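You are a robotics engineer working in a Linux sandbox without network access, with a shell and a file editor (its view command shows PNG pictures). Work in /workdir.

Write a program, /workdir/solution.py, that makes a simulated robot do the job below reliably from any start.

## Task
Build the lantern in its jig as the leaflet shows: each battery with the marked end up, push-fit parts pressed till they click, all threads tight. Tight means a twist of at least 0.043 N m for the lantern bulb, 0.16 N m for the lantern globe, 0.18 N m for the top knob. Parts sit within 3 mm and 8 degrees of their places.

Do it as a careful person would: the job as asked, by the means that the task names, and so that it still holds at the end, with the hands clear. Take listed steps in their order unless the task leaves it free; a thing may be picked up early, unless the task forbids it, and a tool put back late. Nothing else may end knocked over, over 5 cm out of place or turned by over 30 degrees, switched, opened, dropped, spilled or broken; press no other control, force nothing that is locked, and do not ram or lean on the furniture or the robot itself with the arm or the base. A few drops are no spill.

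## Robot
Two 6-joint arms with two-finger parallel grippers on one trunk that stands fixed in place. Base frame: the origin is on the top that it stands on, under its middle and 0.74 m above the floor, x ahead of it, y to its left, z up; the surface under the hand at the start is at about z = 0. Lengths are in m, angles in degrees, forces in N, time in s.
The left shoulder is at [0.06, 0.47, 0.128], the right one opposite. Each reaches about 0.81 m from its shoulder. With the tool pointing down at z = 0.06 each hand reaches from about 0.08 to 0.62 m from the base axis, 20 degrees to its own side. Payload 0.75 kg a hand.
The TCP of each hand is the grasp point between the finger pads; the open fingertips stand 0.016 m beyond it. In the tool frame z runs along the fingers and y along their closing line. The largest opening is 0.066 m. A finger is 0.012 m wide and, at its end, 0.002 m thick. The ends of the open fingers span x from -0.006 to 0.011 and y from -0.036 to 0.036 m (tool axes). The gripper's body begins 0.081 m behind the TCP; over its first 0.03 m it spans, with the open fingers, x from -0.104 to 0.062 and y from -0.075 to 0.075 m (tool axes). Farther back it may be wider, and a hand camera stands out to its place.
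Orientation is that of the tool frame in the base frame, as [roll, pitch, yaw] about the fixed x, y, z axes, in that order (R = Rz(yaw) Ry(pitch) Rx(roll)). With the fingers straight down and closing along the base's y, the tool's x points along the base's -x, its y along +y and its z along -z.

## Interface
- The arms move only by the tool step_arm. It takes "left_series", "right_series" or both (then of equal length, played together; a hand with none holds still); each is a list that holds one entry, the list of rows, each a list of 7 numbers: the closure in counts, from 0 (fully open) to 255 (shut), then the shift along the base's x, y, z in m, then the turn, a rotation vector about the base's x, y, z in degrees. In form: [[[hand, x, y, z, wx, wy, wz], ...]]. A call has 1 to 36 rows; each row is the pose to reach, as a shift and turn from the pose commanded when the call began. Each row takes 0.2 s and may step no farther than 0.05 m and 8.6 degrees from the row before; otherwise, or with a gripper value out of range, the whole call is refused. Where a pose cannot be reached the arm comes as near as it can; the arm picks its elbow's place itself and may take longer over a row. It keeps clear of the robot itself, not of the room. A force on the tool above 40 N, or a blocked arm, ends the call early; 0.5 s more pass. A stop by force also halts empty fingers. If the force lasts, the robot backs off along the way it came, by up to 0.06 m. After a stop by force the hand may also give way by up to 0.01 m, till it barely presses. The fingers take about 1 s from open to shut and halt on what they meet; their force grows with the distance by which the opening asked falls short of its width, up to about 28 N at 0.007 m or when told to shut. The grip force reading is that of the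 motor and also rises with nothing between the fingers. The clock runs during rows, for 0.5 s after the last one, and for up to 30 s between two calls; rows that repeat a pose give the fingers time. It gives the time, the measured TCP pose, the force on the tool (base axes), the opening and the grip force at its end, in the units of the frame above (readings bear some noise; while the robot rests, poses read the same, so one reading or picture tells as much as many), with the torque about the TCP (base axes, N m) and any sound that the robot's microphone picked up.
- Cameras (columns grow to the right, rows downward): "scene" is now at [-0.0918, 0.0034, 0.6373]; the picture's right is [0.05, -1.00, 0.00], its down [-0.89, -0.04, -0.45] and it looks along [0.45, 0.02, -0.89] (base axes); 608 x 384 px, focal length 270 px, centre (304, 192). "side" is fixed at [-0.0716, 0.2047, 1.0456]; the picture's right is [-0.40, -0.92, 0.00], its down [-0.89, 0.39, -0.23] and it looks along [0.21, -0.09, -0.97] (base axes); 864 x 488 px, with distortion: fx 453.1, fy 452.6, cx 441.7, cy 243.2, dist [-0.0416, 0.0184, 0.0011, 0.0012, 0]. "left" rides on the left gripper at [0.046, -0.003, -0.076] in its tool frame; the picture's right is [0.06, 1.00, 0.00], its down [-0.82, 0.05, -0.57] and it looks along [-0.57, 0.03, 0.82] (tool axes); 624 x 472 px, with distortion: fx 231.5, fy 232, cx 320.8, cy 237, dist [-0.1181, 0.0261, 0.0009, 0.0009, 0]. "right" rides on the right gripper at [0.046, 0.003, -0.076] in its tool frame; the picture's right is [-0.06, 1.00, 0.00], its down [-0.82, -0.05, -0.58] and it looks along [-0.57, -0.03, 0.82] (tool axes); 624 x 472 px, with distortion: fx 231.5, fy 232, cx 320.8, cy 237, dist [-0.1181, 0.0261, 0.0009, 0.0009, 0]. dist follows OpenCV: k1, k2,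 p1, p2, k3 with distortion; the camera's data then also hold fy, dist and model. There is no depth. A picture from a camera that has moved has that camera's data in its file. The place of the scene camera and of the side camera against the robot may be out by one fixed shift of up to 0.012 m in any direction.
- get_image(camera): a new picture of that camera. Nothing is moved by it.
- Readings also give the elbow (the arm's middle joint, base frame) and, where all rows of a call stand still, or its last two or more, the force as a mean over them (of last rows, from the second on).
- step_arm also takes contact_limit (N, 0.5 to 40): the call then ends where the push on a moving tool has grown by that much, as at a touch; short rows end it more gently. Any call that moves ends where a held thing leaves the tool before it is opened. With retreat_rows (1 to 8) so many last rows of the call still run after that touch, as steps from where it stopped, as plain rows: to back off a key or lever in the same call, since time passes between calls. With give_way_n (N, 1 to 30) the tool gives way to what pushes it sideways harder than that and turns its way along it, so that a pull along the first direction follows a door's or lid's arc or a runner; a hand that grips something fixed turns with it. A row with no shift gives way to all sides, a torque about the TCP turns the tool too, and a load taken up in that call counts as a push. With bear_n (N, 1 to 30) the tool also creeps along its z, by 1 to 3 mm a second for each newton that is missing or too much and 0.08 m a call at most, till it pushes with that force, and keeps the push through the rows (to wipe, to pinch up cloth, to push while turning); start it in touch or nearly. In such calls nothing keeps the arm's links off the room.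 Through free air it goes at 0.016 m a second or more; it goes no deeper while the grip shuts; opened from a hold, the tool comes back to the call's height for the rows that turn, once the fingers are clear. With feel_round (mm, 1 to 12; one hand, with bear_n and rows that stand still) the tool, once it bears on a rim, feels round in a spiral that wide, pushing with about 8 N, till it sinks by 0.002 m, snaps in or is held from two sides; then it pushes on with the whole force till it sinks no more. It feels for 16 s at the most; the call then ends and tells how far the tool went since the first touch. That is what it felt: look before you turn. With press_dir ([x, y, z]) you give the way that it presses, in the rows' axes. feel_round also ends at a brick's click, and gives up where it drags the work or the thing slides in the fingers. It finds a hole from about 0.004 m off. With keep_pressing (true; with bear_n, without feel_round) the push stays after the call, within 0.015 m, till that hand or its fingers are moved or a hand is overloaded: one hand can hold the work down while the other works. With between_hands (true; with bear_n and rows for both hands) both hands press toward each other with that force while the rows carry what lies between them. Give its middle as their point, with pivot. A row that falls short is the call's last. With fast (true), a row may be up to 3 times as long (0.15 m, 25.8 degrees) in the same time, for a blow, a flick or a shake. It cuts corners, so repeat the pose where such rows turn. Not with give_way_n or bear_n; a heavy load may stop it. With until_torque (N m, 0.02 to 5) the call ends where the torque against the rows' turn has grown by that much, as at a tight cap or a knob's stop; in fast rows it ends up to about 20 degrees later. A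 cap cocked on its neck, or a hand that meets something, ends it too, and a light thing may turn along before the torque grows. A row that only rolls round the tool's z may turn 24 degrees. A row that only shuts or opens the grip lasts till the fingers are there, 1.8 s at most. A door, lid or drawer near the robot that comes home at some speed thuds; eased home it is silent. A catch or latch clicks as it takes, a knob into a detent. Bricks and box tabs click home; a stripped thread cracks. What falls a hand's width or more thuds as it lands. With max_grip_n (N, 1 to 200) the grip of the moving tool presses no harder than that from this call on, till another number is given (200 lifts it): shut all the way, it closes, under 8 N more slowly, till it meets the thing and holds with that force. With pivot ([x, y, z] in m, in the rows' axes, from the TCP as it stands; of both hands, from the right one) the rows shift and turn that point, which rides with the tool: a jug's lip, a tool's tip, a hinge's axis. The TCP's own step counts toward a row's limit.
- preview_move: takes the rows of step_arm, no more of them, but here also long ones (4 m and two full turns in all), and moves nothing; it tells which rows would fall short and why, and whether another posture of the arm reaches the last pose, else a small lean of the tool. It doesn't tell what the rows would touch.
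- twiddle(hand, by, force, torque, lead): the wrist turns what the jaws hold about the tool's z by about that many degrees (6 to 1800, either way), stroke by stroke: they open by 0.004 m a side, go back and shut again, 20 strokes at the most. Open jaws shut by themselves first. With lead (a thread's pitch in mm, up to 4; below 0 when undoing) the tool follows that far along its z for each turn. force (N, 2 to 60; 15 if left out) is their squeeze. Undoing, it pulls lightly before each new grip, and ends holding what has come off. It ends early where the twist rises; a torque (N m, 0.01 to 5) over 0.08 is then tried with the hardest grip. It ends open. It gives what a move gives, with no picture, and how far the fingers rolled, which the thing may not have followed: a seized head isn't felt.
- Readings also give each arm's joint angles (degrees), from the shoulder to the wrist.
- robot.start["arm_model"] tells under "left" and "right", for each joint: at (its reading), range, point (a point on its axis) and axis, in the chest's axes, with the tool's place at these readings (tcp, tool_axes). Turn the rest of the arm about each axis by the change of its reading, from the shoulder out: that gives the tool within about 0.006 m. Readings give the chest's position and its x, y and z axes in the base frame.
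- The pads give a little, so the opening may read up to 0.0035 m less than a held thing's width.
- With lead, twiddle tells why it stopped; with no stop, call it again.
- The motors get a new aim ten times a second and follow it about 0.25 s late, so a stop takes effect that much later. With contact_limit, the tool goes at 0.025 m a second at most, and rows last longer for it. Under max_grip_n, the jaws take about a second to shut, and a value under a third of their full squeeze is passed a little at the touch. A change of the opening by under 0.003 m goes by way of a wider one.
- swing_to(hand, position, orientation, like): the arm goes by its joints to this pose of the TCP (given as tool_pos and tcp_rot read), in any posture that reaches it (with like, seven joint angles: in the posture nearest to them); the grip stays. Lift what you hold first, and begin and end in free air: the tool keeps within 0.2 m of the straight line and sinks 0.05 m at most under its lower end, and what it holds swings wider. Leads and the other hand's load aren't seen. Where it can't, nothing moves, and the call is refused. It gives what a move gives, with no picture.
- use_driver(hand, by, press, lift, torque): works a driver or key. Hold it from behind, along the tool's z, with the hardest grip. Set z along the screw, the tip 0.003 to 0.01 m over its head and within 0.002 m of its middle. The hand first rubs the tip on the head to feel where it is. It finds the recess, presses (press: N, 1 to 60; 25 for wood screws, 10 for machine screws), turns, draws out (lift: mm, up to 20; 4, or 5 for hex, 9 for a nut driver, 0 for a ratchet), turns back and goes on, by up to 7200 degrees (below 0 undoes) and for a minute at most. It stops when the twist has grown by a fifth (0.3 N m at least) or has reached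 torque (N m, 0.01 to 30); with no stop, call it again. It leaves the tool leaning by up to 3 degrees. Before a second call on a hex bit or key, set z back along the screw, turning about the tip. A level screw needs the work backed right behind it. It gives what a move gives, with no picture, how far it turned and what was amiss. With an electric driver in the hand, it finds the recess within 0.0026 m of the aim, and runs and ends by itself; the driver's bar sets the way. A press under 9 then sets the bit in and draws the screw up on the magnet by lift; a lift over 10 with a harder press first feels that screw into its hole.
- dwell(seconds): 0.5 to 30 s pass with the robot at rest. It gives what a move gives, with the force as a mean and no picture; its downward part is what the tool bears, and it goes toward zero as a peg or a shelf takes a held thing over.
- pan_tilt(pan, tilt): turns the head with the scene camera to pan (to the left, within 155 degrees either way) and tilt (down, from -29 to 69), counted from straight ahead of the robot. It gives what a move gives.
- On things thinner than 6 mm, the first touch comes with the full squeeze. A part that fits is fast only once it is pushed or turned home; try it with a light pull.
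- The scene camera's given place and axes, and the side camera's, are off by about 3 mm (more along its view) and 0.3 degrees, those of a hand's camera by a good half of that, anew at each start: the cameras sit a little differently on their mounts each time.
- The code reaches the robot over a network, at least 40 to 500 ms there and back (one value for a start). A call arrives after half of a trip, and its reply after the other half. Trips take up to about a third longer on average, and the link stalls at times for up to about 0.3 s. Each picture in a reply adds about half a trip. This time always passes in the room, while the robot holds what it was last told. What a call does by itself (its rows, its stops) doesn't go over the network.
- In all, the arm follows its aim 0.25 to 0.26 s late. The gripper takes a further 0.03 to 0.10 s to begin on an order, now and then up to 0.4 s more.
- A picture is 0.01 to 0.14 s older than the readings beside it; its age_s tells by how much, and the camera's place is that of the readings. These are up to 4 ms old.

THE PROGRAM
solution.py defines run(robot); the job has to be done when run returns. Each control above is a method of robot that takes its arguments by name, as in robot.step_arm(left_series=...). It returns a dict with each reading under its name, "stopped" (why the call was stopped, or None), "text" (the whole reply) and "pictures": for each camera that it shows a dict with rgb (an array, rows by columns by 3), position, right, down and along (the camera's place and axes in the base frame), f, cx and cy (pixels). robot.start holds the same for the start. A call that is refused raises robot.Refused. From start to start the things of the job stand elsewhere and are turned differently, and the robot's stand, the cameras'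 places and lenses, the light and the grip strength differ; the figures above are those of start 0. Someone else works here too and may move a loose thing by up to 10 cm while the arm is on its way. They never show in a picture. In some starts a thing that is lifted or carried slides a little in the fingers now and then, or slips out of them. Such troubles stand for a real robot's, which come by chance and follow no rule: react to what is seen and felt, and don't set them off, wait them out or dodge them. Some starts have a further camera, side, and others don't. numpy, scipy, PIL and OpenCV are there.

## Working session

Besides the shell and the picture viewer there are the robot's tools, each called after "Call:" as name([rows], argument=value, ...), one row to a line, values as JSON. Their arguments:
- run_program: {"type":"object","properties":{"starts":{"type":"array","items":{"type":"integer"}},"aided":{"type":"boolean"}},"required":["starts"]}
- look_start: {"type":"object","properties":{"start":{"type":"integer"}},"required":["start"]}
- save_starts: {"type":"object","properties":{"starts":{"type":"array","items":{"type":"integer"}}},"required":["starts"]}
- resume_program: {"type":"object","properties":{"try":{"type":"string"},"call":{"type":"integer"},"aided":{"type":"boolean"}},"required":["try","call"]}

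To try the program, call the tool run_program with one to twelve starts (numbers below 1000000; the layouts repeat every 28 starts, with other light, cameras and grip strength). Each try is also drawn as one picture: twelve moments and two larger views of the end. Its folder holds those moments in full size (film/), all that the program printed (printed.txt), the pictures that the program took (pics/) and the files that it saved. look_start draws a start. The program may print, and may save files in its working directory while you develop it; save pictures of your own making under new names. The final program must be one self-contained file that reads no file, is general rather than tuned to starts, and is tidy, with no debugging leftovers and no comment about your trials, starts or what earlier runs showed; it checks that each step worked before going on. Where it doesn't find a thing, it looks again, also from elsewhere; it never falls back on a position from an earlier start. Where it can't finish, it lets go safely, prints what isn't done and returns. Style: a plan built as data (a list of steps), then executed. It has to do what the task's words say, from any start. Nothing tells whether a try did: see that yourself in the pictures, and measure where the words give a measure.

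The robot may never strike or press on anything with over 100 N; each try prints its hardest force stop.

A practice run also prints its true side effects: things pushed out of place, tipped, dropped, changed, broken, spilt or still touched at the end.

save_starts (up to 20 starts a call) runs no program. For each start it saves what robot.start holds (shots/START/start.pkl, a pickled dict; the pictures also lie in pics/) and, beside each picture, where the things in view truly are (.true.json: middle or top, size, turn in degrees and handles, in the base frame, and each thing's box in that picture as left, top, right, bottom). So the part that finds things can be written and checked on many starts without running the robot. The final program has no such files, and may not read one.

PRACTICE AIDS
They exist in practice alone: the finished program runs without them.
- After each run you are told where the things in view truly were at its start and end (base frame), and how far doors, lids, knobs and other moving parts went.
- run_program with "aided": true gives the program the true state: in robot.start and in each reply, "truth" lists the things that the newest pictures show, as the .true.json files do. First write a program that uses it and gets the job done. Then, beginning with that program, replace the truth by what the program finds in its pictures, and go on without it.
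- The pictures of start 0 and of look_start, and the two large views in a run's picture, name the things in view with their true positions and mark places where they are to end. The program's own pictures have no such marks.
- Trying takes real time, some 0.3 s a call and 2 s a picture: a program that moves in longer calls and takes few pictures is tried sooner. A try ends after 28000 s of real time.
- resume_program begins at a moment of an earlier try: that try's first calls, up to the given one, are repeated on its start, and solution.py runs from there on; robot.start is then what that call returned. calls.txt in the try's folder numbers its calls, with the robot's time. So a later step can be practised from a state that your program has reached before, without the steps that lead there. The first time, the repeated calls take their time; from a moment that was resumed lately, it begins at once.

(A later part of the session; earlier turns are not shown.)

```bash
cd /workdir; cat src/a_geom.py src/b_solid.py src/c_parts.py
```

```text
import cv2
import numpy as np
from scipy.spatial import ConvexHull
from scipy.spatial.distance import cdist
from scipy.spatial.transform import Rotation

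MM = 0.001
X, Y, Z = np.eye(3)


# ---------------------------------------------------------------- poses

def unit(v):
    return v / np.maximum(np.linalg.norm(v, axis=-1, keepdims=True), 1e-12)


def turn(rotvec):
    return cv2.Rodrigues(np.asarray(rotvec, float))[0]


def turn_of(rot):
    return Rotation.from_matrix(rot).as_rotvec()


def about(axis, degrees):
    return turn(np.asarray(axis) * np.radians(degrees))


def pose(pos=(0, 0, 0), rot=None):
    out = np.eye(4)
    out[:3, 3] = pos
    if rot is not None:
        out[:3, :3] = rot
    return out


def inverse(t):
    return pose(-t[:3, :3].T @ t[:3, 3], t[:3, :3].T)


def apply(t, points):
    return np.asarray(points) @ t[:3, :3].T + t[:3, 3]


def shifted(t, shift):
    return pose(t[:3, 3] + shift, t[:3, :3])


def nudged(t, step):
    """The pose moved by a shift and a rotation vector given in its own axes."""
    return t @ pose(step[:3], turn(step[3:]))


def gap(start, end):
    """The step with which nudged() takes one pose to another."""
    rel = inverse(start) @ end
    return np.r_[rel[:3, 3], turn_of(rel[:3, :3])]


def swing(a, b):
    """The least rotation that takes direction a to direction b."""
    axis = np.cross(a, b)
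    return turn(unit(axis) * np.arctan2(np.linalg.norm(axis), a @ b))


def angle_between(a, b):
    return np.degrees(np.arccos(np.clip(unit(a) @ unit(b), -1, 1)))


def heading(v):
    return np.degrees(np.arctan2(v[1], v[0]))


def wrap(degrees, period=360):
    return (degrees + period / 2) % period - period / 2


def upright(x, y, yaw=0.0, z=0.0):
    return pose((x, y, z), about(Z, yaw))


# ---------------------------------------------------------------- shapes

COLOURS = {
    'table': (165, 205, 170), 'yellow': (225, 175, 35), 'ochre': (170, 125, 20), 'well': (95, 65, 12),
    'black': (58, 58, 56), 'pit': (22, 22, 22), 'white': (228, 230, 215), 'chalk': (170, 175, 160),
    'steel': (170, 175, 168), 'red': (175, 45, 40), 'blue': (40, 90, 170), 'orange': (180, 75, 45),
    'green': (40, 100, 55), 'gold': (225, 220, 130), 'cream': (228, 222, 150), 'slate': (85, 95, 100),
    'finger': (40, 40, 36), 'glass': (140, 165, 145), 'any': (128, 128, 128)}
COLOUR_ID = {name: i for i, name in enumerate(COLOURS)}
PALETTE = np.array(list(COLOURS.values()), float)


def disc_span(origin, rays, at, radius):
    """Where rays enter and leave an endless upright cylinder."""
    off = origin[:2] - at
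    a = np.maximum(rays[:, 0] ** 2 + rays[:, 1] ** 2, 1e-12)
    b = rays[:, :2] @ off / a
    square = b * b - (off @ off - radius * radius) / a
    half = np.sqrt(np.maximum(square, 0))
    return np.where(square > 0, -b - half, np.inf), np.where(square > 0, -b + half, -np.inf)


def slab_span(origin, rays, axis, low, high):
    speed = np.where(np.abs(rays[:, axis]) < 1e-12, 1e-12, rays[:, axis])
    a, b = (low - origin[axis]) / speed, (high - origin[axis]) / speed
    return np.minimum(a, b), np.maximum(a, b)


def box_span(origin, rays, at, half):
    x0, x1 = slab_span(origin, rays, 0, at[0] - half[0], at[0] + half[0])
    y0, y1 = slab_span(origin, rays, 1, at[1] - half[1], at[1] + half[1])
    return np.maximum(x0, y0), np.minimum(x1, y1)


def line(a, b, count):
    steps = (np.arange(count)[:, None] + 0.5) / count
    return a + (b - a) * steps, np.tile(unit(b - a), (count, 1))


class Outline:
    """A circle (size is a radius) or a rectangle (size is two half sides); lengths in mm."""

    def __init__(self, size, at=(0, 0), corner=0.0):
        self.round = np.ndim(size) == 0
        self.size, self.at, self.corner = np.array(size) * MM, np.array(at) * MM, corner * MM

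    def span(self, origin, rays):
        return (disc_span if self.round else box_span)(origin, rays, self.at, self.size)

    def rim(self, z):
        centre = np.r_[self.at, z]
        if self.round:
            count = 20 if self.size < 7.7 * MM else 32 if self.size < 20.5 * MM else 48
            angle = np.arange(count) * 2 * np.pi / count
            ring = np.c_[np.cos(angle), np.sin(angle), 0 * angle]
            return [(centre + self.size * ring, np.cross(Z, ring))]
        sides = []
        for along, across in ((0, 1), (1, 0)):
            run = np.eye(3)[along] * (self.size[along] - self.corner)
            count = 3 if self.size[along] < 12.3 * MM else 12
            for sign in (-1, 1):
                middle = centre + sign * np.eye(3)[across] * self.size[across]
                sides.append(line(middle - run, middle + run, count))
        return sides

    def flanks(self, eye, z0, z1):
        count = 2 if z1 - z0 < 9.3 * MM else 5 if z1 - z0 < 30.7 * MM else 12
        if self.round:
            off = eye[:2] - self.at
            spread = np.arccos(min(self.size / np.linalg.norm(off), 1.0))
            angles = np.arctan2(off[1], off[0]) + np.array([-spread, spread])
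            feet = self.at + self.size * np.c_[np.cos(angles), np.sin(angles)]
        elif self.corner > 1.2 * MM:
            feet = []
        else:
            feet = self.at + self.size * np.array([(1, 1), (1, -1), (-1, 1), (-1, -1)])
        return [line(np.r_[foot, z0], np.r_[foot, z1], count) for foot in feet]


class Prism:
    """An outline drawn out from z0 to z1 (mm), with holes: (outline, z0, z1, colour).

    edges names those worth measuring: top rim, bottom rim, flanks, holes.
    """

    def __init__(self, outline, z0, z1, top, side=None, holes=(), edges='tbfh', trust=1.0):
        self.outline, self.z0, self.z1 = outline, z0 * MM, z1 * MM
        self.top, self.side = COLOUR_ID[top], COLOUR_ID[side or top]
        self.holes = [(o, a * MM, b * MM, COLOUR_ID[c]) for o, a, b, c in holes]
        self.wanted, self.trust = edges, trust

    def walls(self, origin, rays):
        return self.outline.span(origin, rays)

    def cast(self, origin, rays):
        cap, cap_out = slab_span(origin, rays, 2, self.z0, self.z1)
        wall, wall_out = self.walls(origin, rays)
        near, far = np.maximum(cap, wall), np.minimum(cap_out, wall_out)
        colour = np.where(cap >= wall, self.top, self.side)
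        for outline, z0, z1, inside in self.holes:
            a0, a1 = slab_span(origin, rays, 2, z0 - 1e-6, z1 + 1e-6)
            b0, b1 = outline.span(origin, rays)
            through = (np.maximum(a0, b0) <= near) & (near < np.minimum(a1, b1))
            near = np.where(through, np.minimum(a1, b1), near)
            colour = np.where(through, inside, colour)
        return np.where((near < far) & (near > 0), near, np.inf), colour

    def edges(self, eye):
        out = []
        if 't' in self.wanted:
            out += self.outline.rim(self.z1)
        if 'b' in self.wanted:
            out += self.outline.rim(self.z0)
        if 'f' in self.wanted:
            out += self.outline.flanks(eye, self.z0, self.z1)
        if 'h' in self.wanted:
            for outline, z0, z1, _ in self.holes:
                out += outline.rim(z1) if z1 >= self.z1 else []
                out += outline.rim(z0) if z0 <= self.z0 else []
        return out


class Taper(Prism):
    """A cone's frustum with the radius r0 at z0 and r1 at z1."""

    def __init__(self, r0, r1, z0, z1, top, side=None, **options):
        super().__init__(Outline(max(r0, r1)), z0, z1, top, side, **options)
        self.ends = Outline(r0), Outline(r1)
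        self.slope = (r1 - r0) / (z1 - z0)

    def walls(self, origin, rays):
        radius, growth = self.ends[0].size + self.slope * (origin[2] - self.z0), self.slope * rays[:, 2]
        a = rays[:, 0] ** 2 + rays[:, 1] ** 2 - growth ** 2
        a = np.where(np.abs(a) < 1e-12, 1e-12, a)
        b = (rays[:, :2] @ origin[:2] - radius * growth) / a
        square = b * b - (origin[:2] @ origin[:2] - radius ** 2) / a
        low, high = -b - np.sqrt(np.abs(square)), -b + np.sqrt(np.abs(square))
        near = np.where(a > 0, np.where(square > 0, low, np.inf), np.where(growth > 0, high, -np.inf))
        return near, np.where(a > 0, high, np.where(growth > 0, np.inf, low))

    def edges(self, eye):
        out = self.ends[1].rim(self.z1) * ('t' in self.wanted) + self.ends[0].rim(self.z0) * ('b' in self.wanted)
        return out + [rim for outline, _, z1, _ in self.holes for rim in outline.rim(z1) if 'h' in self.wanted]


class Body:
    """A list of solids at a pose in the base frame."""

    def __init__(self, solids, where):
        self.solids, self.where = solids, where

    def cast(self, origin, rays):
        origin, rays = apply(inverse(self.where), origin), rays @ self.where[:3, :3]
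        return nearest_hit(self.solids, origin, rays)

    def edges(self, eye):
        """Edge samples in the body's own frame: points, tangents, trust and edge number."""
        eye = apply(inverse(self.where), eye)
        runs = [(p, t, solid.trust) for solid in self.solids for p, t in solid.edges(eye)]
        return (np.vstack([p for p, _, _ in runs]), np.vstack([t for _, t, _ in runs]),
                np.concatenate([np.full(len(p), w) for p, _, w in runs]),
                np.concatenate([np.full(len(p), i) for i, (p, _, _) in enumerate(runs)]))


def nearest_hit(things, origin, rays):
    depth, colour = np.full(len(rays), np.inf), np.full(len(rays), COLOUR_ID['table'])
    for thing in things:
        d, c = thing.cast(origin, rays)
        colour = np.where(d < depth, c, colour)
        depth = np.minimum(d, depth)
    return depth, colour


class Hull:
    """The convex hull of some points (mm); it only hides things."""

    def __init__(self, points, colour):
        self.planes = np.unique(ConvexHull(np.array(points) * MM).equations.round(9), axis=0)
        self.colour, self.trust = COLOUR_ID[colour], 0.0

    def cast(self, origin, rays):
        speed = rays @ self.planes[:, :3].T
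        speed = np.where(np.abs(speed) < 1e-12, 1e-12, speed)
        t = -(self.planes[:, :3] @ origin + self.planes[:, 3]) / speed
        near = np.where(speed < 0, t, -np.inf).max(axis=1)
        far = np.where(speed > 0, t, np.inf).min(axis=1)
        return np.where((near < far) & (far > 0), np.maximum(near, 0), np.inf), np.full(len(rays), self.colour)

    def edges(self, eye):
        return []



# ---------------------------------------------------------------- the parts (mm, standing on z = 0)

def corners(offset):
    return [(sx * offset, sy * offset) for sx in (-1, 1) for sy in (-1, 1)]


def rod(radius, z0, z1, top, side=None, at=(0, 0), **options):
    return Prism(Outline(radius, at), z0, z1, top, side, **options)


def slab(half, z0, z1, top, side=None, at=(0, 0), corner=0.0, **options):
    return Prism(Outline(half, at, corner), z0, z1, top, side, **options)


def bore(size, z0, z1, colour, at=(0, 0)):
    return Outline(size, at), z0, z1, colour


def ring(outer, inner, z0, z1, top, side=None, inside=None, at=(0, 0), **options):
    return rod(outer, z0, z1, top, side, at, holes=[bore(inner, z0, z1, inside or top, at)], **options)


def capped(radius, height, chamfer, colour):
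    return [rod(radius, 0, height - chamfer, colour),
            Taper(radius, radius - chamfer, height - chamfer, height, colour, edges='t')]


WELLS, POSTS, LEGS = corners(23), corners(43.3), [(0, -36.2), (0, 36.2)]
BAR_HOLES, BULB_HOLE = [(0, y) for y in (45, 0, -45, -90)], (0, 90)

SHAPES = {
    'base': [
        slab((56.1, 56.1), 3, 37.4, 'yellow', 'ochre', corner=7, edges='t', trust=0.5,
             holes=[bore(16.9, 9.4, 99, 'well', at) for at in WELLS]),
        slab((53.1, 53.1), 37.4, 46, 'yellow', 'ochre', corner=6, edges='th',
             holes=[bore(16.9, 0, 46, 'ochre', at) for at in WELLS]),
        rod(4.85, 46, 82.6, 'black', edges='tf'),
        slab((68, 78), 0, 3, 'white', edges=''),
        *[rod(8.1, 9.4, 9.9, 'gold', at=at, edges='t') for at in WELLS],
        *[slab(half, 46, 46.1, 'black', at=(x, y), edges='t', trust=0.4) for x, y in corners(43.7)
          for half in [(1.3, 5.5), (5.5, 1.3)][:1 + (x * y < 0)]]],
    'battery': [rod(16.4, 0, 45.7, 'red'), rod(16.4, 45.7, 59.6, 'white', edges='tf'),
                rod(4.7, 59.6, 61.4, 'white', edges='')],
    'disc': [rod(42.2, 0, 3, 'green', edges='tb'), ring(38.3, 27, 3, 3.1, 'gold', inside='green', edges='th'),
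             ring(12, 5.2, 3, 15, 'black', inside='pit')],
    'cover': [
        slab((55.4, 55.4), 0, 54.4, 'black', corner=7, edges='tb', trust=0.15),
        ring(26.4, 23.8, 54.4, 68.9, 'yellow', 'ochre', 'well'),
        rod(11.2, 54.4, 88.3, 'white', 'chalk', holes=[bore(5.2, 76, 99, 'black')], edges='tf'),
        Taper(11.2, 10.2, 88.3, 89.3, 'white', holes=[bore(5.2, 76, 89.3, 'black')], edges='th', trust=0.6),
        rod(4, 54.4, 63.4, 'white', at=(-43.3, 0), edges='tf'),
        *[ring(9.6, 6.1, 54.4, 64, 'yellow', 'ochre', 'well', at) for at in POSTS]],
    'cone': [rod(22.5, 0, 17.6, 'any', edges='tb', trust=0.6),
             Taper(22.5, 15.6, 17.6, 26.8, 'any', holes=[bore(11.25, 0, 26.8, 'black')], edges='th')],
    'button': capped(8.8, 15, 0.8, 'red'),
    'bulb': [rod(4.85, 0, 11, 'chalk', edges='bf', trust=0.6), Taper(4.85, 8.5, 11, 18, 'cream', edges=''),
             rod(8.5, 18, 31, 'cream'), Taper(8.5, 6, 31, 36.3, 'cream', edges='t')],
    'tube': [ring(14.5, 11.45, 0, 47.8, 'white', inside='slate')],
    'gasket': [ring(30.1, 26.9, 0, 7.8, 'orange')],
    'globe': [rod(29.8, 80, 87.5, 'black'), rod(4, 87.5, 123.3, 'steel', edges='f', trust=0.7),
              ring(30, 27, 0, 6, 'slate', edges='b', trust=0.7), rod(29.5, 6, 80, 'glass', edges='')],
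    'bar': [rod(5.95, 0, 103.5, 'steel')],
    'hood': [
        slab((56.4, 56.4), 0, 6, 'yellow', 'ochre', corner=7, edges='th',
             holes=[bore(6.7, 0, 6, 'well', at) for at in POSTS]),
        ring(19, 4.4, 6, 18, 'yellow', 'ochre', 'well', edges='h'),
        *[slab((8.75, 8.75), 6, 15, 'black', at=at, holes=[bore((6.2, 6.2), 0, 15, 'black', at)], edges='tbf')
          for at in LEGS]],
    'washer': [ring(13, 4.5, 0, 7.8, 'blue', inside='pit')],
    'knob': capped(15, 19.8, 1.5, 'black'),
    'handle': [slab((6.4, 41.8), 64, 75.5, 'black', corner=1), *[slab((6, 6), 0, 64, 'black', at=at) for at in LEGS]],
    'stand': [slab((20.3, 53), 0, 4, 'slate', edges='tb'),
              *[slab((9.5, 9.5), 4, 14, 'slate', at=at, edges='', holes=[bore((7, 7), 0, 14, 'pit', at)]) for at in LEGS]],
    'rack': [slab((19.9, 110), 0, 20, 'slate',
                  holes=[bore(7.3, 6, 20, 'pit', at) for at in BAR_HOLES] + [bore(5.7, 6, 20, 'pit', BULB_HOLE)])],
}


def finger_shape(width):
    outline = [(-3, -0.3, 16.3), (9.5, -0.3, 16.3), (-3, 2.5, 16.3), (9.5, 2.5, 16.3),
               (-15, -0.3, -60), (28, -0.3, -60), (-15, 32, -60), (28, 32, -60)]
    return [Hull([(x, side * (width / MM / 2 + y), z) for x, y, z in outline], 'finger') for side in (-1, 1)]
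```

```bash
cd /workdir; cat src/d_view.py src/e_fit.py src/f_arm.py
```

```text
# ---------------------------------------------------------------- pictures

class View:
    """One picture with its lens and its place (camera to base frame)."""

    def __init__(self, picture):
        self.rgb = np.asarray(picture['rgb'])[..., :3].astype(np.float32)
        self.smooth = cv2.GaussianBlur(self.rgb, (0, 0), 0.7)
        self.focal = np.array([picture['f'], picture.get('fy', picture['f'])], float)
        self.centre = np.array([picture['cx'], picture['cy']], float) - 0.5
        self.dist = np.array(picture.get('dist', np.zeros(5)), float)
        axes = np.array([picture['right'], picture['down'], picture['along']], float).T
        self.where = pose(picture['position'], Rotation.from_matrix(axes).as_matrix())
        self.size = np.array(self.rgb.shape[1::-1])

    @property
    def eye(self):
        return self.where[:3, 3]

    def distort(self, flat):
        k1, k2, p1, p2, k3 = self.dist
        x, y = flat[..., 0], flat[..., 1]
        r2 = np.minimum(x * x + y * y, 9.0)
        gain = 1 + r2 * (k1 + r2 * (k2 + r2 * k3))
        return np.stack([x * gain + 2 * p1 * x * y + p2 * (r2 + 2 * x * x),
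                         y * gain + 2 * p2 * x * y + p1 * (r2 + 2 * y * y)], -1)

    def image_of(self, local):
        """Pixels of points given in the camera's frame."""
        return self.centre + self.focal * self.distort(local[..., :2] / np.maximum(local[..., 2:], 1e-3))

    def project(self, points):
        return self.image_of(apply(inverse(self.where), points))

    def rays(self, pixels):
        want = (np.asarray(pixels, float) - self.centre) / self.focal
        flat = want.copy()
        for _ in range(12):
            flat = np.clip(flat + want - self.distort(flat), -3, 3)
        return unit(np.concatenate([flat, np.ones_like(flat[..., :1])], -1)) @ self.where[:3, :3].T

    def on_level(self, pixels, z=0.0):
        rays = self.rays(pixels)
        return self.eye + rays * ((z - self.eye[2]) / np.minimum(rays[..., 2:], -1e-3))

    def inside(self, pixels, margin=2):
        return np.all((pixels >= margin) & (pixels <= self.size - 1 - margin), axis=-1)

    def colours(self, pixels):
        grid = np.asarray(pixels, np.float32)
        rows = grid.reshape(len(grid), -1, 2)
        out = cv2.remap(self.smooth, rows[..., 0], rows[..., 1], cv2.INTER_CUBIC, borderMode=cv2.BORDER_REPLICATE)
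        return out.reshape(grid.shape[:-1] + (3,))


TONE = np.array([[0.23, 0.23, 0.23], [0.8, -0.8, 0.0], [0.4, 0.4, -0.8]]).T


class Edges:
    """The visible edge samples of a body in a view, and the colour step expected across each."""

    def __init__(self, view, body, others=()):
        self.view = view
        points, tangents, trust, run = body.edges(view.eye)
        world = apply(body.where, points)
        pixels = view.project(world)
        along = view.project(world + 1e-4 * tangents @ body.where[:3, :3].T) - pixels
        normals = unit(np.c_[-along[:, 1], along[:, 0]])
        rays = np.vstack([unit(world - view.eye), view.rays(pixels - 1.2 * normals), view.rays(pixels + 1.2 * normals)])
        own, own_colour = (a.reshape(3, -1) for a in body.cast(view.eye, rays))
        other, other_colour = (a.reshape(3, -1) for a in nearest_hit(others, view.eye, rays))
        distance = np.linalg.norm(world - view.eye, axis=1)
        colour = np.where(own <= other, own_colour, other_colour)
        self.step = (PALETTE[colour[2]] - PALETTE[colour[1]]) @ TONE
        self.any = (colour[1:] == COLOUR_ID['any']).any(axis=0)
        keep = (view.inside(pixels, 4) & (own[0] > distance - 0.4 * MM) & (other.min(axis=0) > distance - 1.5 * MM)
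                & ((np.linalg.norm(self.step, axis=1) > 15) | (self.any & (colour[1] != colour[2])))
                & ((world - view.eye) @ view.where[:3, 2] > 0.02))
        self.step = unit(self.step)
        self.points, self.pixels, self.normals, self.trust, self.run = points, pixels, normals, trust, run
        self.keep(keep)

    def keep(self, which):
        for name in ('points', 'pixels', 'normals', 'trust', 'run', 'step', 'any'):
            setattr(self, name, getattr(self, name)[which])

    def __len__(self):
        return len(self.points)

    def strength(self, slope):
        """How well colour slopes (samples by places by 3) match the expected steps."""
        size = np.linalg.norm(slope, axis=-1) + 1e-6
        agree = np.where(self.any[:, None], 0.7, np.einsum('nkc,nc->nk', slope, self.step) / size)
        return size * np.clip(agree * 2, 0, 1)

    def search(self, reach):
        """Per sample: how far along its normal the edge lies (pixels), and how clear it is (0 to 1)."""
        offsets = np.arange(-2 * reach - 2, 2 * reach + 3) / 2
        tone = self.view.colours(self.pixels[:, None] + offsets[:, None] * self.normals[:, None]) @ TONE
        strength = self.strength(tone[:, 2:] - tone[:, :-2])
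        offsets = offsets[1:-1]
        left, middle, right = strength[:, :-2], strength[:, 1:-1], strength[:, 2:]
        liking = np.sqrt(middle) * ((middle >= left) & (middle > right)) * np.exp(-0.5 * (offsets[1:-1] / reach) ** 2)
        best = np.arange(len(self)), liking.argmax(axis=1)
        bend = np.minimum(left[best] - 2 * middle[best] + right[best], -1e-6)
        offset = offsets[1:-1][best[1]] + 0.25 * np.clip((left[best] - right[best]) / bend, -1, 1)
        return offset, np.clip((middle[best] - 2.0) / 5, 0, 1) * (liking[best] > 0)

    def best_shift(self, reach):
        """The shift of the whole outline in the picture that fits best, and its score (0 to 1)."""
        reach = int(reach)
        slope_x, slope_y = (cv2.Sobel(self.view.smooth, cv2.CV_32F, *d, scale=0.125) @ TONE for d in ((1, 0), (0, 1)))
        pad = ((reach, reach), (reach, reach), (0, 0))
        slope_x, slope_y = np.pad(slope_x, pad), np.pad(slope_y, pad)
        total = np.zeros((2 * reach + 1, 2 * reach + 1))
        chosen = range(0, len(self), 1 + len(self) // 200)
        for i in chosen:
            u, v = np.round(self.pixels[i]).astype(int)
            window = np.s_[v:v + 2 * reach + 1, u:u + 2 * reach + 1]
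            slope = slope_x[window] * self.normals[i, 0] + slope_y[window] * self.normals[i, 1]
            score = 0.6 * np.linalg.norm(slope, axis=-1) if self.any[i] else slope @ self.step[i]
            total += np.clip(score / 10, -0.3, 1)
        total = cv2.GaussianBlur(total, (0, 0), 0.8) / len(chosen)
        v, u = np.unravel_index(total.argmax(), total.shape)
        return np.array([u - reach, v - reach], float), total[v, u]


# ---------------------------------------------------------------- fitting shapes to pictures

def spread(mm, degrees):
    """A covariance of a pose from its standard deviations (one or three numbers each)."""
    return np.diag(np.r_[np.ones(3) * mm * MM, np.radians(np.ones(3) * degrees)] ** 2)


def carried(cov, rel):
    """A pose covariance seen from a frame that lies at rel in the original one."""
    rot, lever = rel[:3, :3].T, np.cross(rel[:3, 3], np.eye(3))
    move = np.block([[rot, rot @ lever], [np.zeros((3, 3)), rot]])
    return move @ cov @ move.T


class Sighting:
    """The edges of a body as found in one view."""

    def __init__(self, view, body, reach):
        self.view, self.reach = view, reach
        self.edges = Edges(view, body, [b for b in view.others if b.solids is not body.solids])
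        self.count = len(self.edges)
        if self.count:
            offset, self.clear = self.edges.search(reach)
            self.found = self.edges.pixels + offset[:, None] * self.edges.normals

    def misses(self, where):
        return ((self.view.project(apply(where, self.edges.points)) - self.found) * self.edges.normals).sum(axis=1)

    def equations(self, where):
        """Normal equations of the robust fit, for a step in the body's own axes."""
        if not self.count:
            return np.zeros((6, 6)), np.zeros(6)
        miss = self.misses(where)
        slopes = np.array([(self.misses(nudged(where, 1e-6 * step)) - miss) / 1e-6 for step in np.eye(6)])
        weight = self.clear * self.edges.trust / (1 + (miss / (0.25 * self.reach)) ** 2) / 0.6 ** 2
        return (slopes * weight) @ slopes.T, slopes @ (weight * miss)

    def agreement(self, where):
        """The share of the visible outline that the picture confirms."""
        if not self.count:
            return 0.0
        return float(np.average(self.clear * (np.abs(self.misses(where)) < 1.0), weights=self.edges.trust))


class Fit:
    """The pose of a body from one or more views, starting at body.where with covariance prior.

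    Each view may be off by its own doubt, the covariance of its camera's pose.
    """

    def __init__(self, body, views, prior, start=None, reaches=(6, 4, 2.5, 2)):
        count = len(views) + 1
        steps = np.zeros((count, 6))
        steps[0] = 0 if start is None else gap(body.where, start)
        stiffness = np.zeros((6 * count, 6 * count))
        stiffness[:6, :6] = np.linalg.inv(prior)
        for i, view in enumerate(views, 1):
            doubt = carried(view.doubt, inverse(view.where) @ body.where) + spread(0.05, 0.05)
            stiffness[6 * i:6 * i + 6, 6 * i:6 * i + 6] = np.linalg.inv(doubt)
        for reach in reaches:
            self.sightings = [Sighting(view, Body(body.solids, nudged(body.where, steps[0] + steps[i])), reach)
                              for i, view in enumerate(views, 1)]
            for _ in range(3):
                lhs, rhs = stiffness.copy(), stiffness @ steps.ravel()
                for i, sighting in enumerate(self.sightings, 1):
                    h, g = sighting.equations(nudged(body.where, steps[0] + steps[i]))
                    both = np.r_[0:6, 6 * i:6 * i + 6]
                    lhs[np.ix_(both, both)] += np.tile(h, (2, 2))
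                    rhs[both] += np.tile(g, 2)
                steps -= np.linalg.solve(lhs, rhs).reshape(count, 6)
        self.step = steps[0]
        self.where = nudged(body.where, steps[0])
        self.cov = np.linalg.inv(lhs)[:6, :6]
        self.seen_at = [nudged(body.where, steps[0] + own) for own in steps[1:]]
        self.agreements = [s.agreement(w) for s, w in zip(self.sightings, self.seen_at)]
        self.count = sum(s.count for s in self.sightings)
        self.agreement = sum(a * s.count for a, s in zip(self.agreements, self.sightings)) / max(self.count, 1)


def slid_to_match(view, body, reach, level=True):
    """The body's pose slid sideways (or swung about the camera) to where its outline fits best."""
    edges = Edges(view, body, [b for b in view.others if b.solids is not body.solids])
    if len(edges) < 8:
        return body.where, 0.0
    shift, score = edges.best_shift(reach)
    middle = apply(body.where, edges.points.mean(axis=0))
    pixel = view.project(middle)
    if level:
        return shifted(body.where, view.on_level(pixel + shift, middle[2]) - middle), score
    rot = swing(view.rays(pixel), view.rays(pixel + shift))
    return pose(view.eye, rot) @ pose(-view.eye) @ body.where, score


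# ---------------------------------------------------------------- the arms

UPPER, FORE, HAND, BEND = 0.30585, 0.3, 0.1998, 0.1959
JOINT_LOW = np.radians([-172, -100, 22, -170, 8, -171])
JOINT_HIGH = np.radians([172, 67, 172, 170, 118, 171])
FRICTION, FRICTION_PER_REACH = np.radians([0.13, 0.1, 0.46, 0.13, 0.19, 0.15]), np.radians([0, 2.25, 0, 0, 0, 0])
FULL_OPENING = 0.066
DOWN = np.diag([-1.0, 1.0, -1.0])


def tool_down(yaw=0.0, lean=0.0, roll=0.0):
    """Fingers down, the hand's camera looking toward yaw; lean swings the fingers that way too."""
    return about(Z, yaw) @ about(Y, -lean) @ about(X, roll) @ DOWN


def spin(axis, angles):
    out = np.zeros(np.shape(angles) + (3, 3))
    a, b = (axis + 1) % 3, (axis + 2) % 3
    out[..., axis, axis] = 1
    out[..., a, a] = out[..., b, b] = np.cos(angles)
    out[..., b, a], out[..., a, b] = np.sin(angles), -np.sin(angles)
    return out


class Linkage:
    """The geometry of one arm. Joint angles are in radians, without the dummy third joint."""

    def __init__(self, start, name):
        model = start['arm_model'][name]
        self.shoulder = np.round(start['chest position'], 3) + model['point'][1]
        self.sense = np.sign(model['axis'][0][2])

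    def chain(self, q):
        """Elbow, wrist, tool pose and forearm rotation, for one posture or an array of them."""
        waist = spin(2, self.sense * q[..., 0])
        elbow = self.shoulder + UPPER * (waist @ spin(1, q[..., 1] + BEND))[..., 2]
        fore = waist @ spin(1, q[..., 1] + q[..., 2]) @ spin(2, self.sense * q[..., 3])
        wrist = elbow + FORE * fore[..., 2]
        tool = np.zeros(q.shape[:-1] + (4, 4))
        tool[..., :3, :3] = fore @ spin(1, q[..., 4]) @ spin(2, self.sense * q[..., 5])
        tool[..., :3, 3], tool[..., 3, 3] = wrist + HAND * tool[..., :3, 2], 1
        return elbow, wrist, tool, fore

    def tool(self, q):
        return self.chain(q)[2]

    def joints(self, tool, near=None):
        """The posture for a tool pose, or None if it is too far away."""
        x, y, z = tool[:3, 3] - HAND * tool[:3, 2] - self.shoulder
        reach = np.linalg.norm([x, y, z])
        if not 0.1 < reach < UPPER + FORE - 1e-4:
            return None
        fold = np.arccos((reach ** 2 - UPPER ** 2 - FORE ** 2) / (2 * UPPER * FORE))
        lift = np.arctan2(np.hypot(x, y), z) - np.arctan2(FORE * np.sin(fold), UPPER + FORE * np.cos(fold))
        waist = np.arctan2(y, x)
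        rot = (spin(2, waist) @ spin(1, lift + fold)).T @ tool[:3, :3]
        q = np.array([waist, lift - BEND, fold + BEND, np.arctan2(rot[1, 2], rot[0, 2]),
                      np.arccos(np.clip(rot[2, 2], -1, 1)), np.arctan2(rot[2, 1], -rot[2, 0])])
        q[[0, 3, 5]] *= self.sense
        if near is not None:
            q[5] = near[5] + wrap(q[5] - near[5], 2 * np.pi)
        return q


class Arm:
    """One arm: its calibration, what it reads, and moves that make up for the joints' friction.

    error holds the six joint offsets, the wrist's sag and the step from the camera's given mount to its real one.
    """

    def __init__(self, robot, name):
        self.robot, self.name = robot, name
        self.link = Linkage(robot.start, name)
        self.error = np.r_[np.zeros(6), np.radians(0.3), np.zeros(6)]
        self.held, self.in_hand, self.closure = None, None, 0
        self.read(robot.start)
        self.mount = inverse(self.link.tool(self.q)) @ View(robot.start['pictures'][name]).where
        self.command, self.trust = self.q.copy(), 0.0

    def read(self, reply):
        rot = Rotation.from_euler('xyz', reply[self.name + '_tcp_rot'], degrees=True).as_matrix()
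        angles = np.radians(np.delete(reply[self.name + '_joint angles'], 2))
        exact = self.link.joints(pose(reply[self.name + '_tool_pos'], rot), angles)
        self.q = angles if exact is None or np.abs(exact - angles).max() > 0.05 else exact
        self.width = reply[self.name + '_grip_width']
        self.force = np.array(reply.get(self.name + '_mean force', reply[self.name + '_ft_force']))
        self.reply = reply

    def offsets(self, q, error):
        _, _, tool, fore = self.link.chain(q)
        weight = np.cross(tool[:3, 2], -Z) * error[6]
        return error[:6] + np.r_[0, 0, 0, self.link.sense * fore[:, 2] @ weight, fore[:, 1] @ weight, 0]

    def tool_at(self, q, error=None):
        return self.link.tool(q + self.offsets(q, self.error if error is None else error))

    def camera_at(self, q, error=None):
        error = self.error if error is None else error
        return nudged(self.tool_at(q, error) @ self.mount, error[7:])

    @property
    def tool(self):
        return self.tool_at(self.q)

    def posture(self, tool, near=None, margin=0.0):
        """The joint readings at which the real tool has this pose, or None beyond the joints' range."""
        real = self.link.joints(tool, near)
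        if real is None:
            return None
        q = real - self.offsets(real, self.error)
        return q if np.all((q > JOINT_LOW + margin) & (q < JOINT_HIGH - margin)) else None

    def rows(self, commands, closure):
        origin = self.link.tool(self.command)
        return [[closure, *(t[:3, 3] - origin[:3, 3]), *np.degrees(turn_of(t[:3, :3] @ origin[:3, :3].T))]
                for t in self.link.tool(np.array(commands))]

    def friction(self, q):
        """By how much each joint's command has to lead for the joint to move."""
        return FRICTION + FRICTION_PER_REACH * np.linalg.norm((self.link.chain(q)[1] - self.link.shoulder)[:2])

    def send(self, commands, **options):
        """Plays joint commands, one a row; returns the reason of a stop, or None."""
        rows = [[float(v) for v in row] for row in self.rows(commands, self.closure)]
        self.read(self.robot.step_arm(**{self.name + '_series': [rows]}, **options))
        self.command = np.array(commands[-1])
        if 'commanded pose is now' in self.reply['text'] or 'out of reach' in self.reply['text']:
            self.forget_command()
            return self.reply['stopped'] or 'fell short'
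        return self.reply['stopped']

    def forget_command(self):
        self.command, self.trust = self.q.copy(), 0.0

    def follow(self, postures, pace=1.0, free=True, **options):
        """Runs through postures on straight lines in joint space; in free air it learns from the miss."""
        def lead(before, goal, at):
            return np.sign(goal - before) * (np.abs(goal - before) > np.radians(0.05)) * self.friction(at)

        start, commands = self.q, [self.command]
        aims = [goal + lead(before, goal, goal) for before, goal in zip([start] + list(postures), postures)]
        if free and np.abs(postures[0] - start).max() > 0.01:
            aims.insert(0, start + lead(start, postures[0], start))
        for aim in aims:
            tools = self.link.tool(np.linspace(commands[-1], aim, 11))
            steps = np.array([gap(a, b) for a, b in zip(tools, tools[1:])]) * 10
            size = max(np.linalg.norm(steps[:, :3], axis=1).max() / 0.046, np.linalg.norm(steps[:, 3:], axis=1).max() / 0.14)
            commands += list(np.linspace(commands[-1], aim, int(size / pace) + 2)[1:])
        commands += [aims[-1]] * int(np.abs(commands[-1] - commands[-2]).max() > 0.04)
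        for i in range(1, len(commands), 30):
            stopped = self.send(commands[i:i + 30], **options)
            if stopped:
                return stopped
        if free:
            self.trust *= np.exp(-np.abs(self.q - start).max() / 0.5)
            moved = np.abs(postures[-1] - ([start] + list(postures))[-2]) > np.radians(0.05)
            self.command = self.command - moved * (postures[-1] - self.q) / (1.2 + self.trust)
            self.trust = min(self.trust + 1, 2.0)
        return None

    def straight(self, tool, pace=1.0, **options):
        """Moves the tool on a straight line."""
        start = self.tool
        way = gap(start, tool)
        count = int(max(np.linalg.norm(way[:3]) / 0.04, np.linalg.norm(way[3:]) / 0.14)) + 1
        postures = [self.posture(nudged(start, way * (i + 1) / count), self.q) for i in range(count)]
        if any(q is None for q in postures):
            return 'out of reach'
        return self.follow(postures, pace, **options)

    def miss(self, tool, tip=(0, 0, 0)):
        """How far a point that rides with the tool is from where it would be at that pose (base axes)."""
        return apply(tool, tip) - apply(self.tool, tip)

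    def settle(self, tool, tip=(0, 0, 0), across=0.7 * MM, height=1.0 * MM, degrees=0.7, tries=6):
        """Nudges the joints till the tip is at its place; tells whether it got there."""
        for attempt in range(tries + 1):
            miss = self.miss(tool, tip)
            lean = np.degrees(np.linalg.norm(gap(self.tool, tool)[3:]))
            if np.linalg.norm(miss[:2]) < across and abs(miss[2]) < height and lean < degrees:
                return True
            if attempt == tries or self.straight(tool):
                return False

    def grip(self, width, **options):
        """Lets the joints rest and opens or shuts the fingers; a width of 0 squeezes."""
        self.closure = float(np.clip(255 * (1 - width / FULL_OPENING), 0, 255))
        return self.send([self.q], **options)

    def bear(self, newtons, rows=3, **options):
        """Lets the robot's own control push straight down."""
        self.send([self.command] * rows, bear_n=newtons, press_dir=[0, 0, -1], **options)
        self.forget_command()
        return self.reply['text']
```

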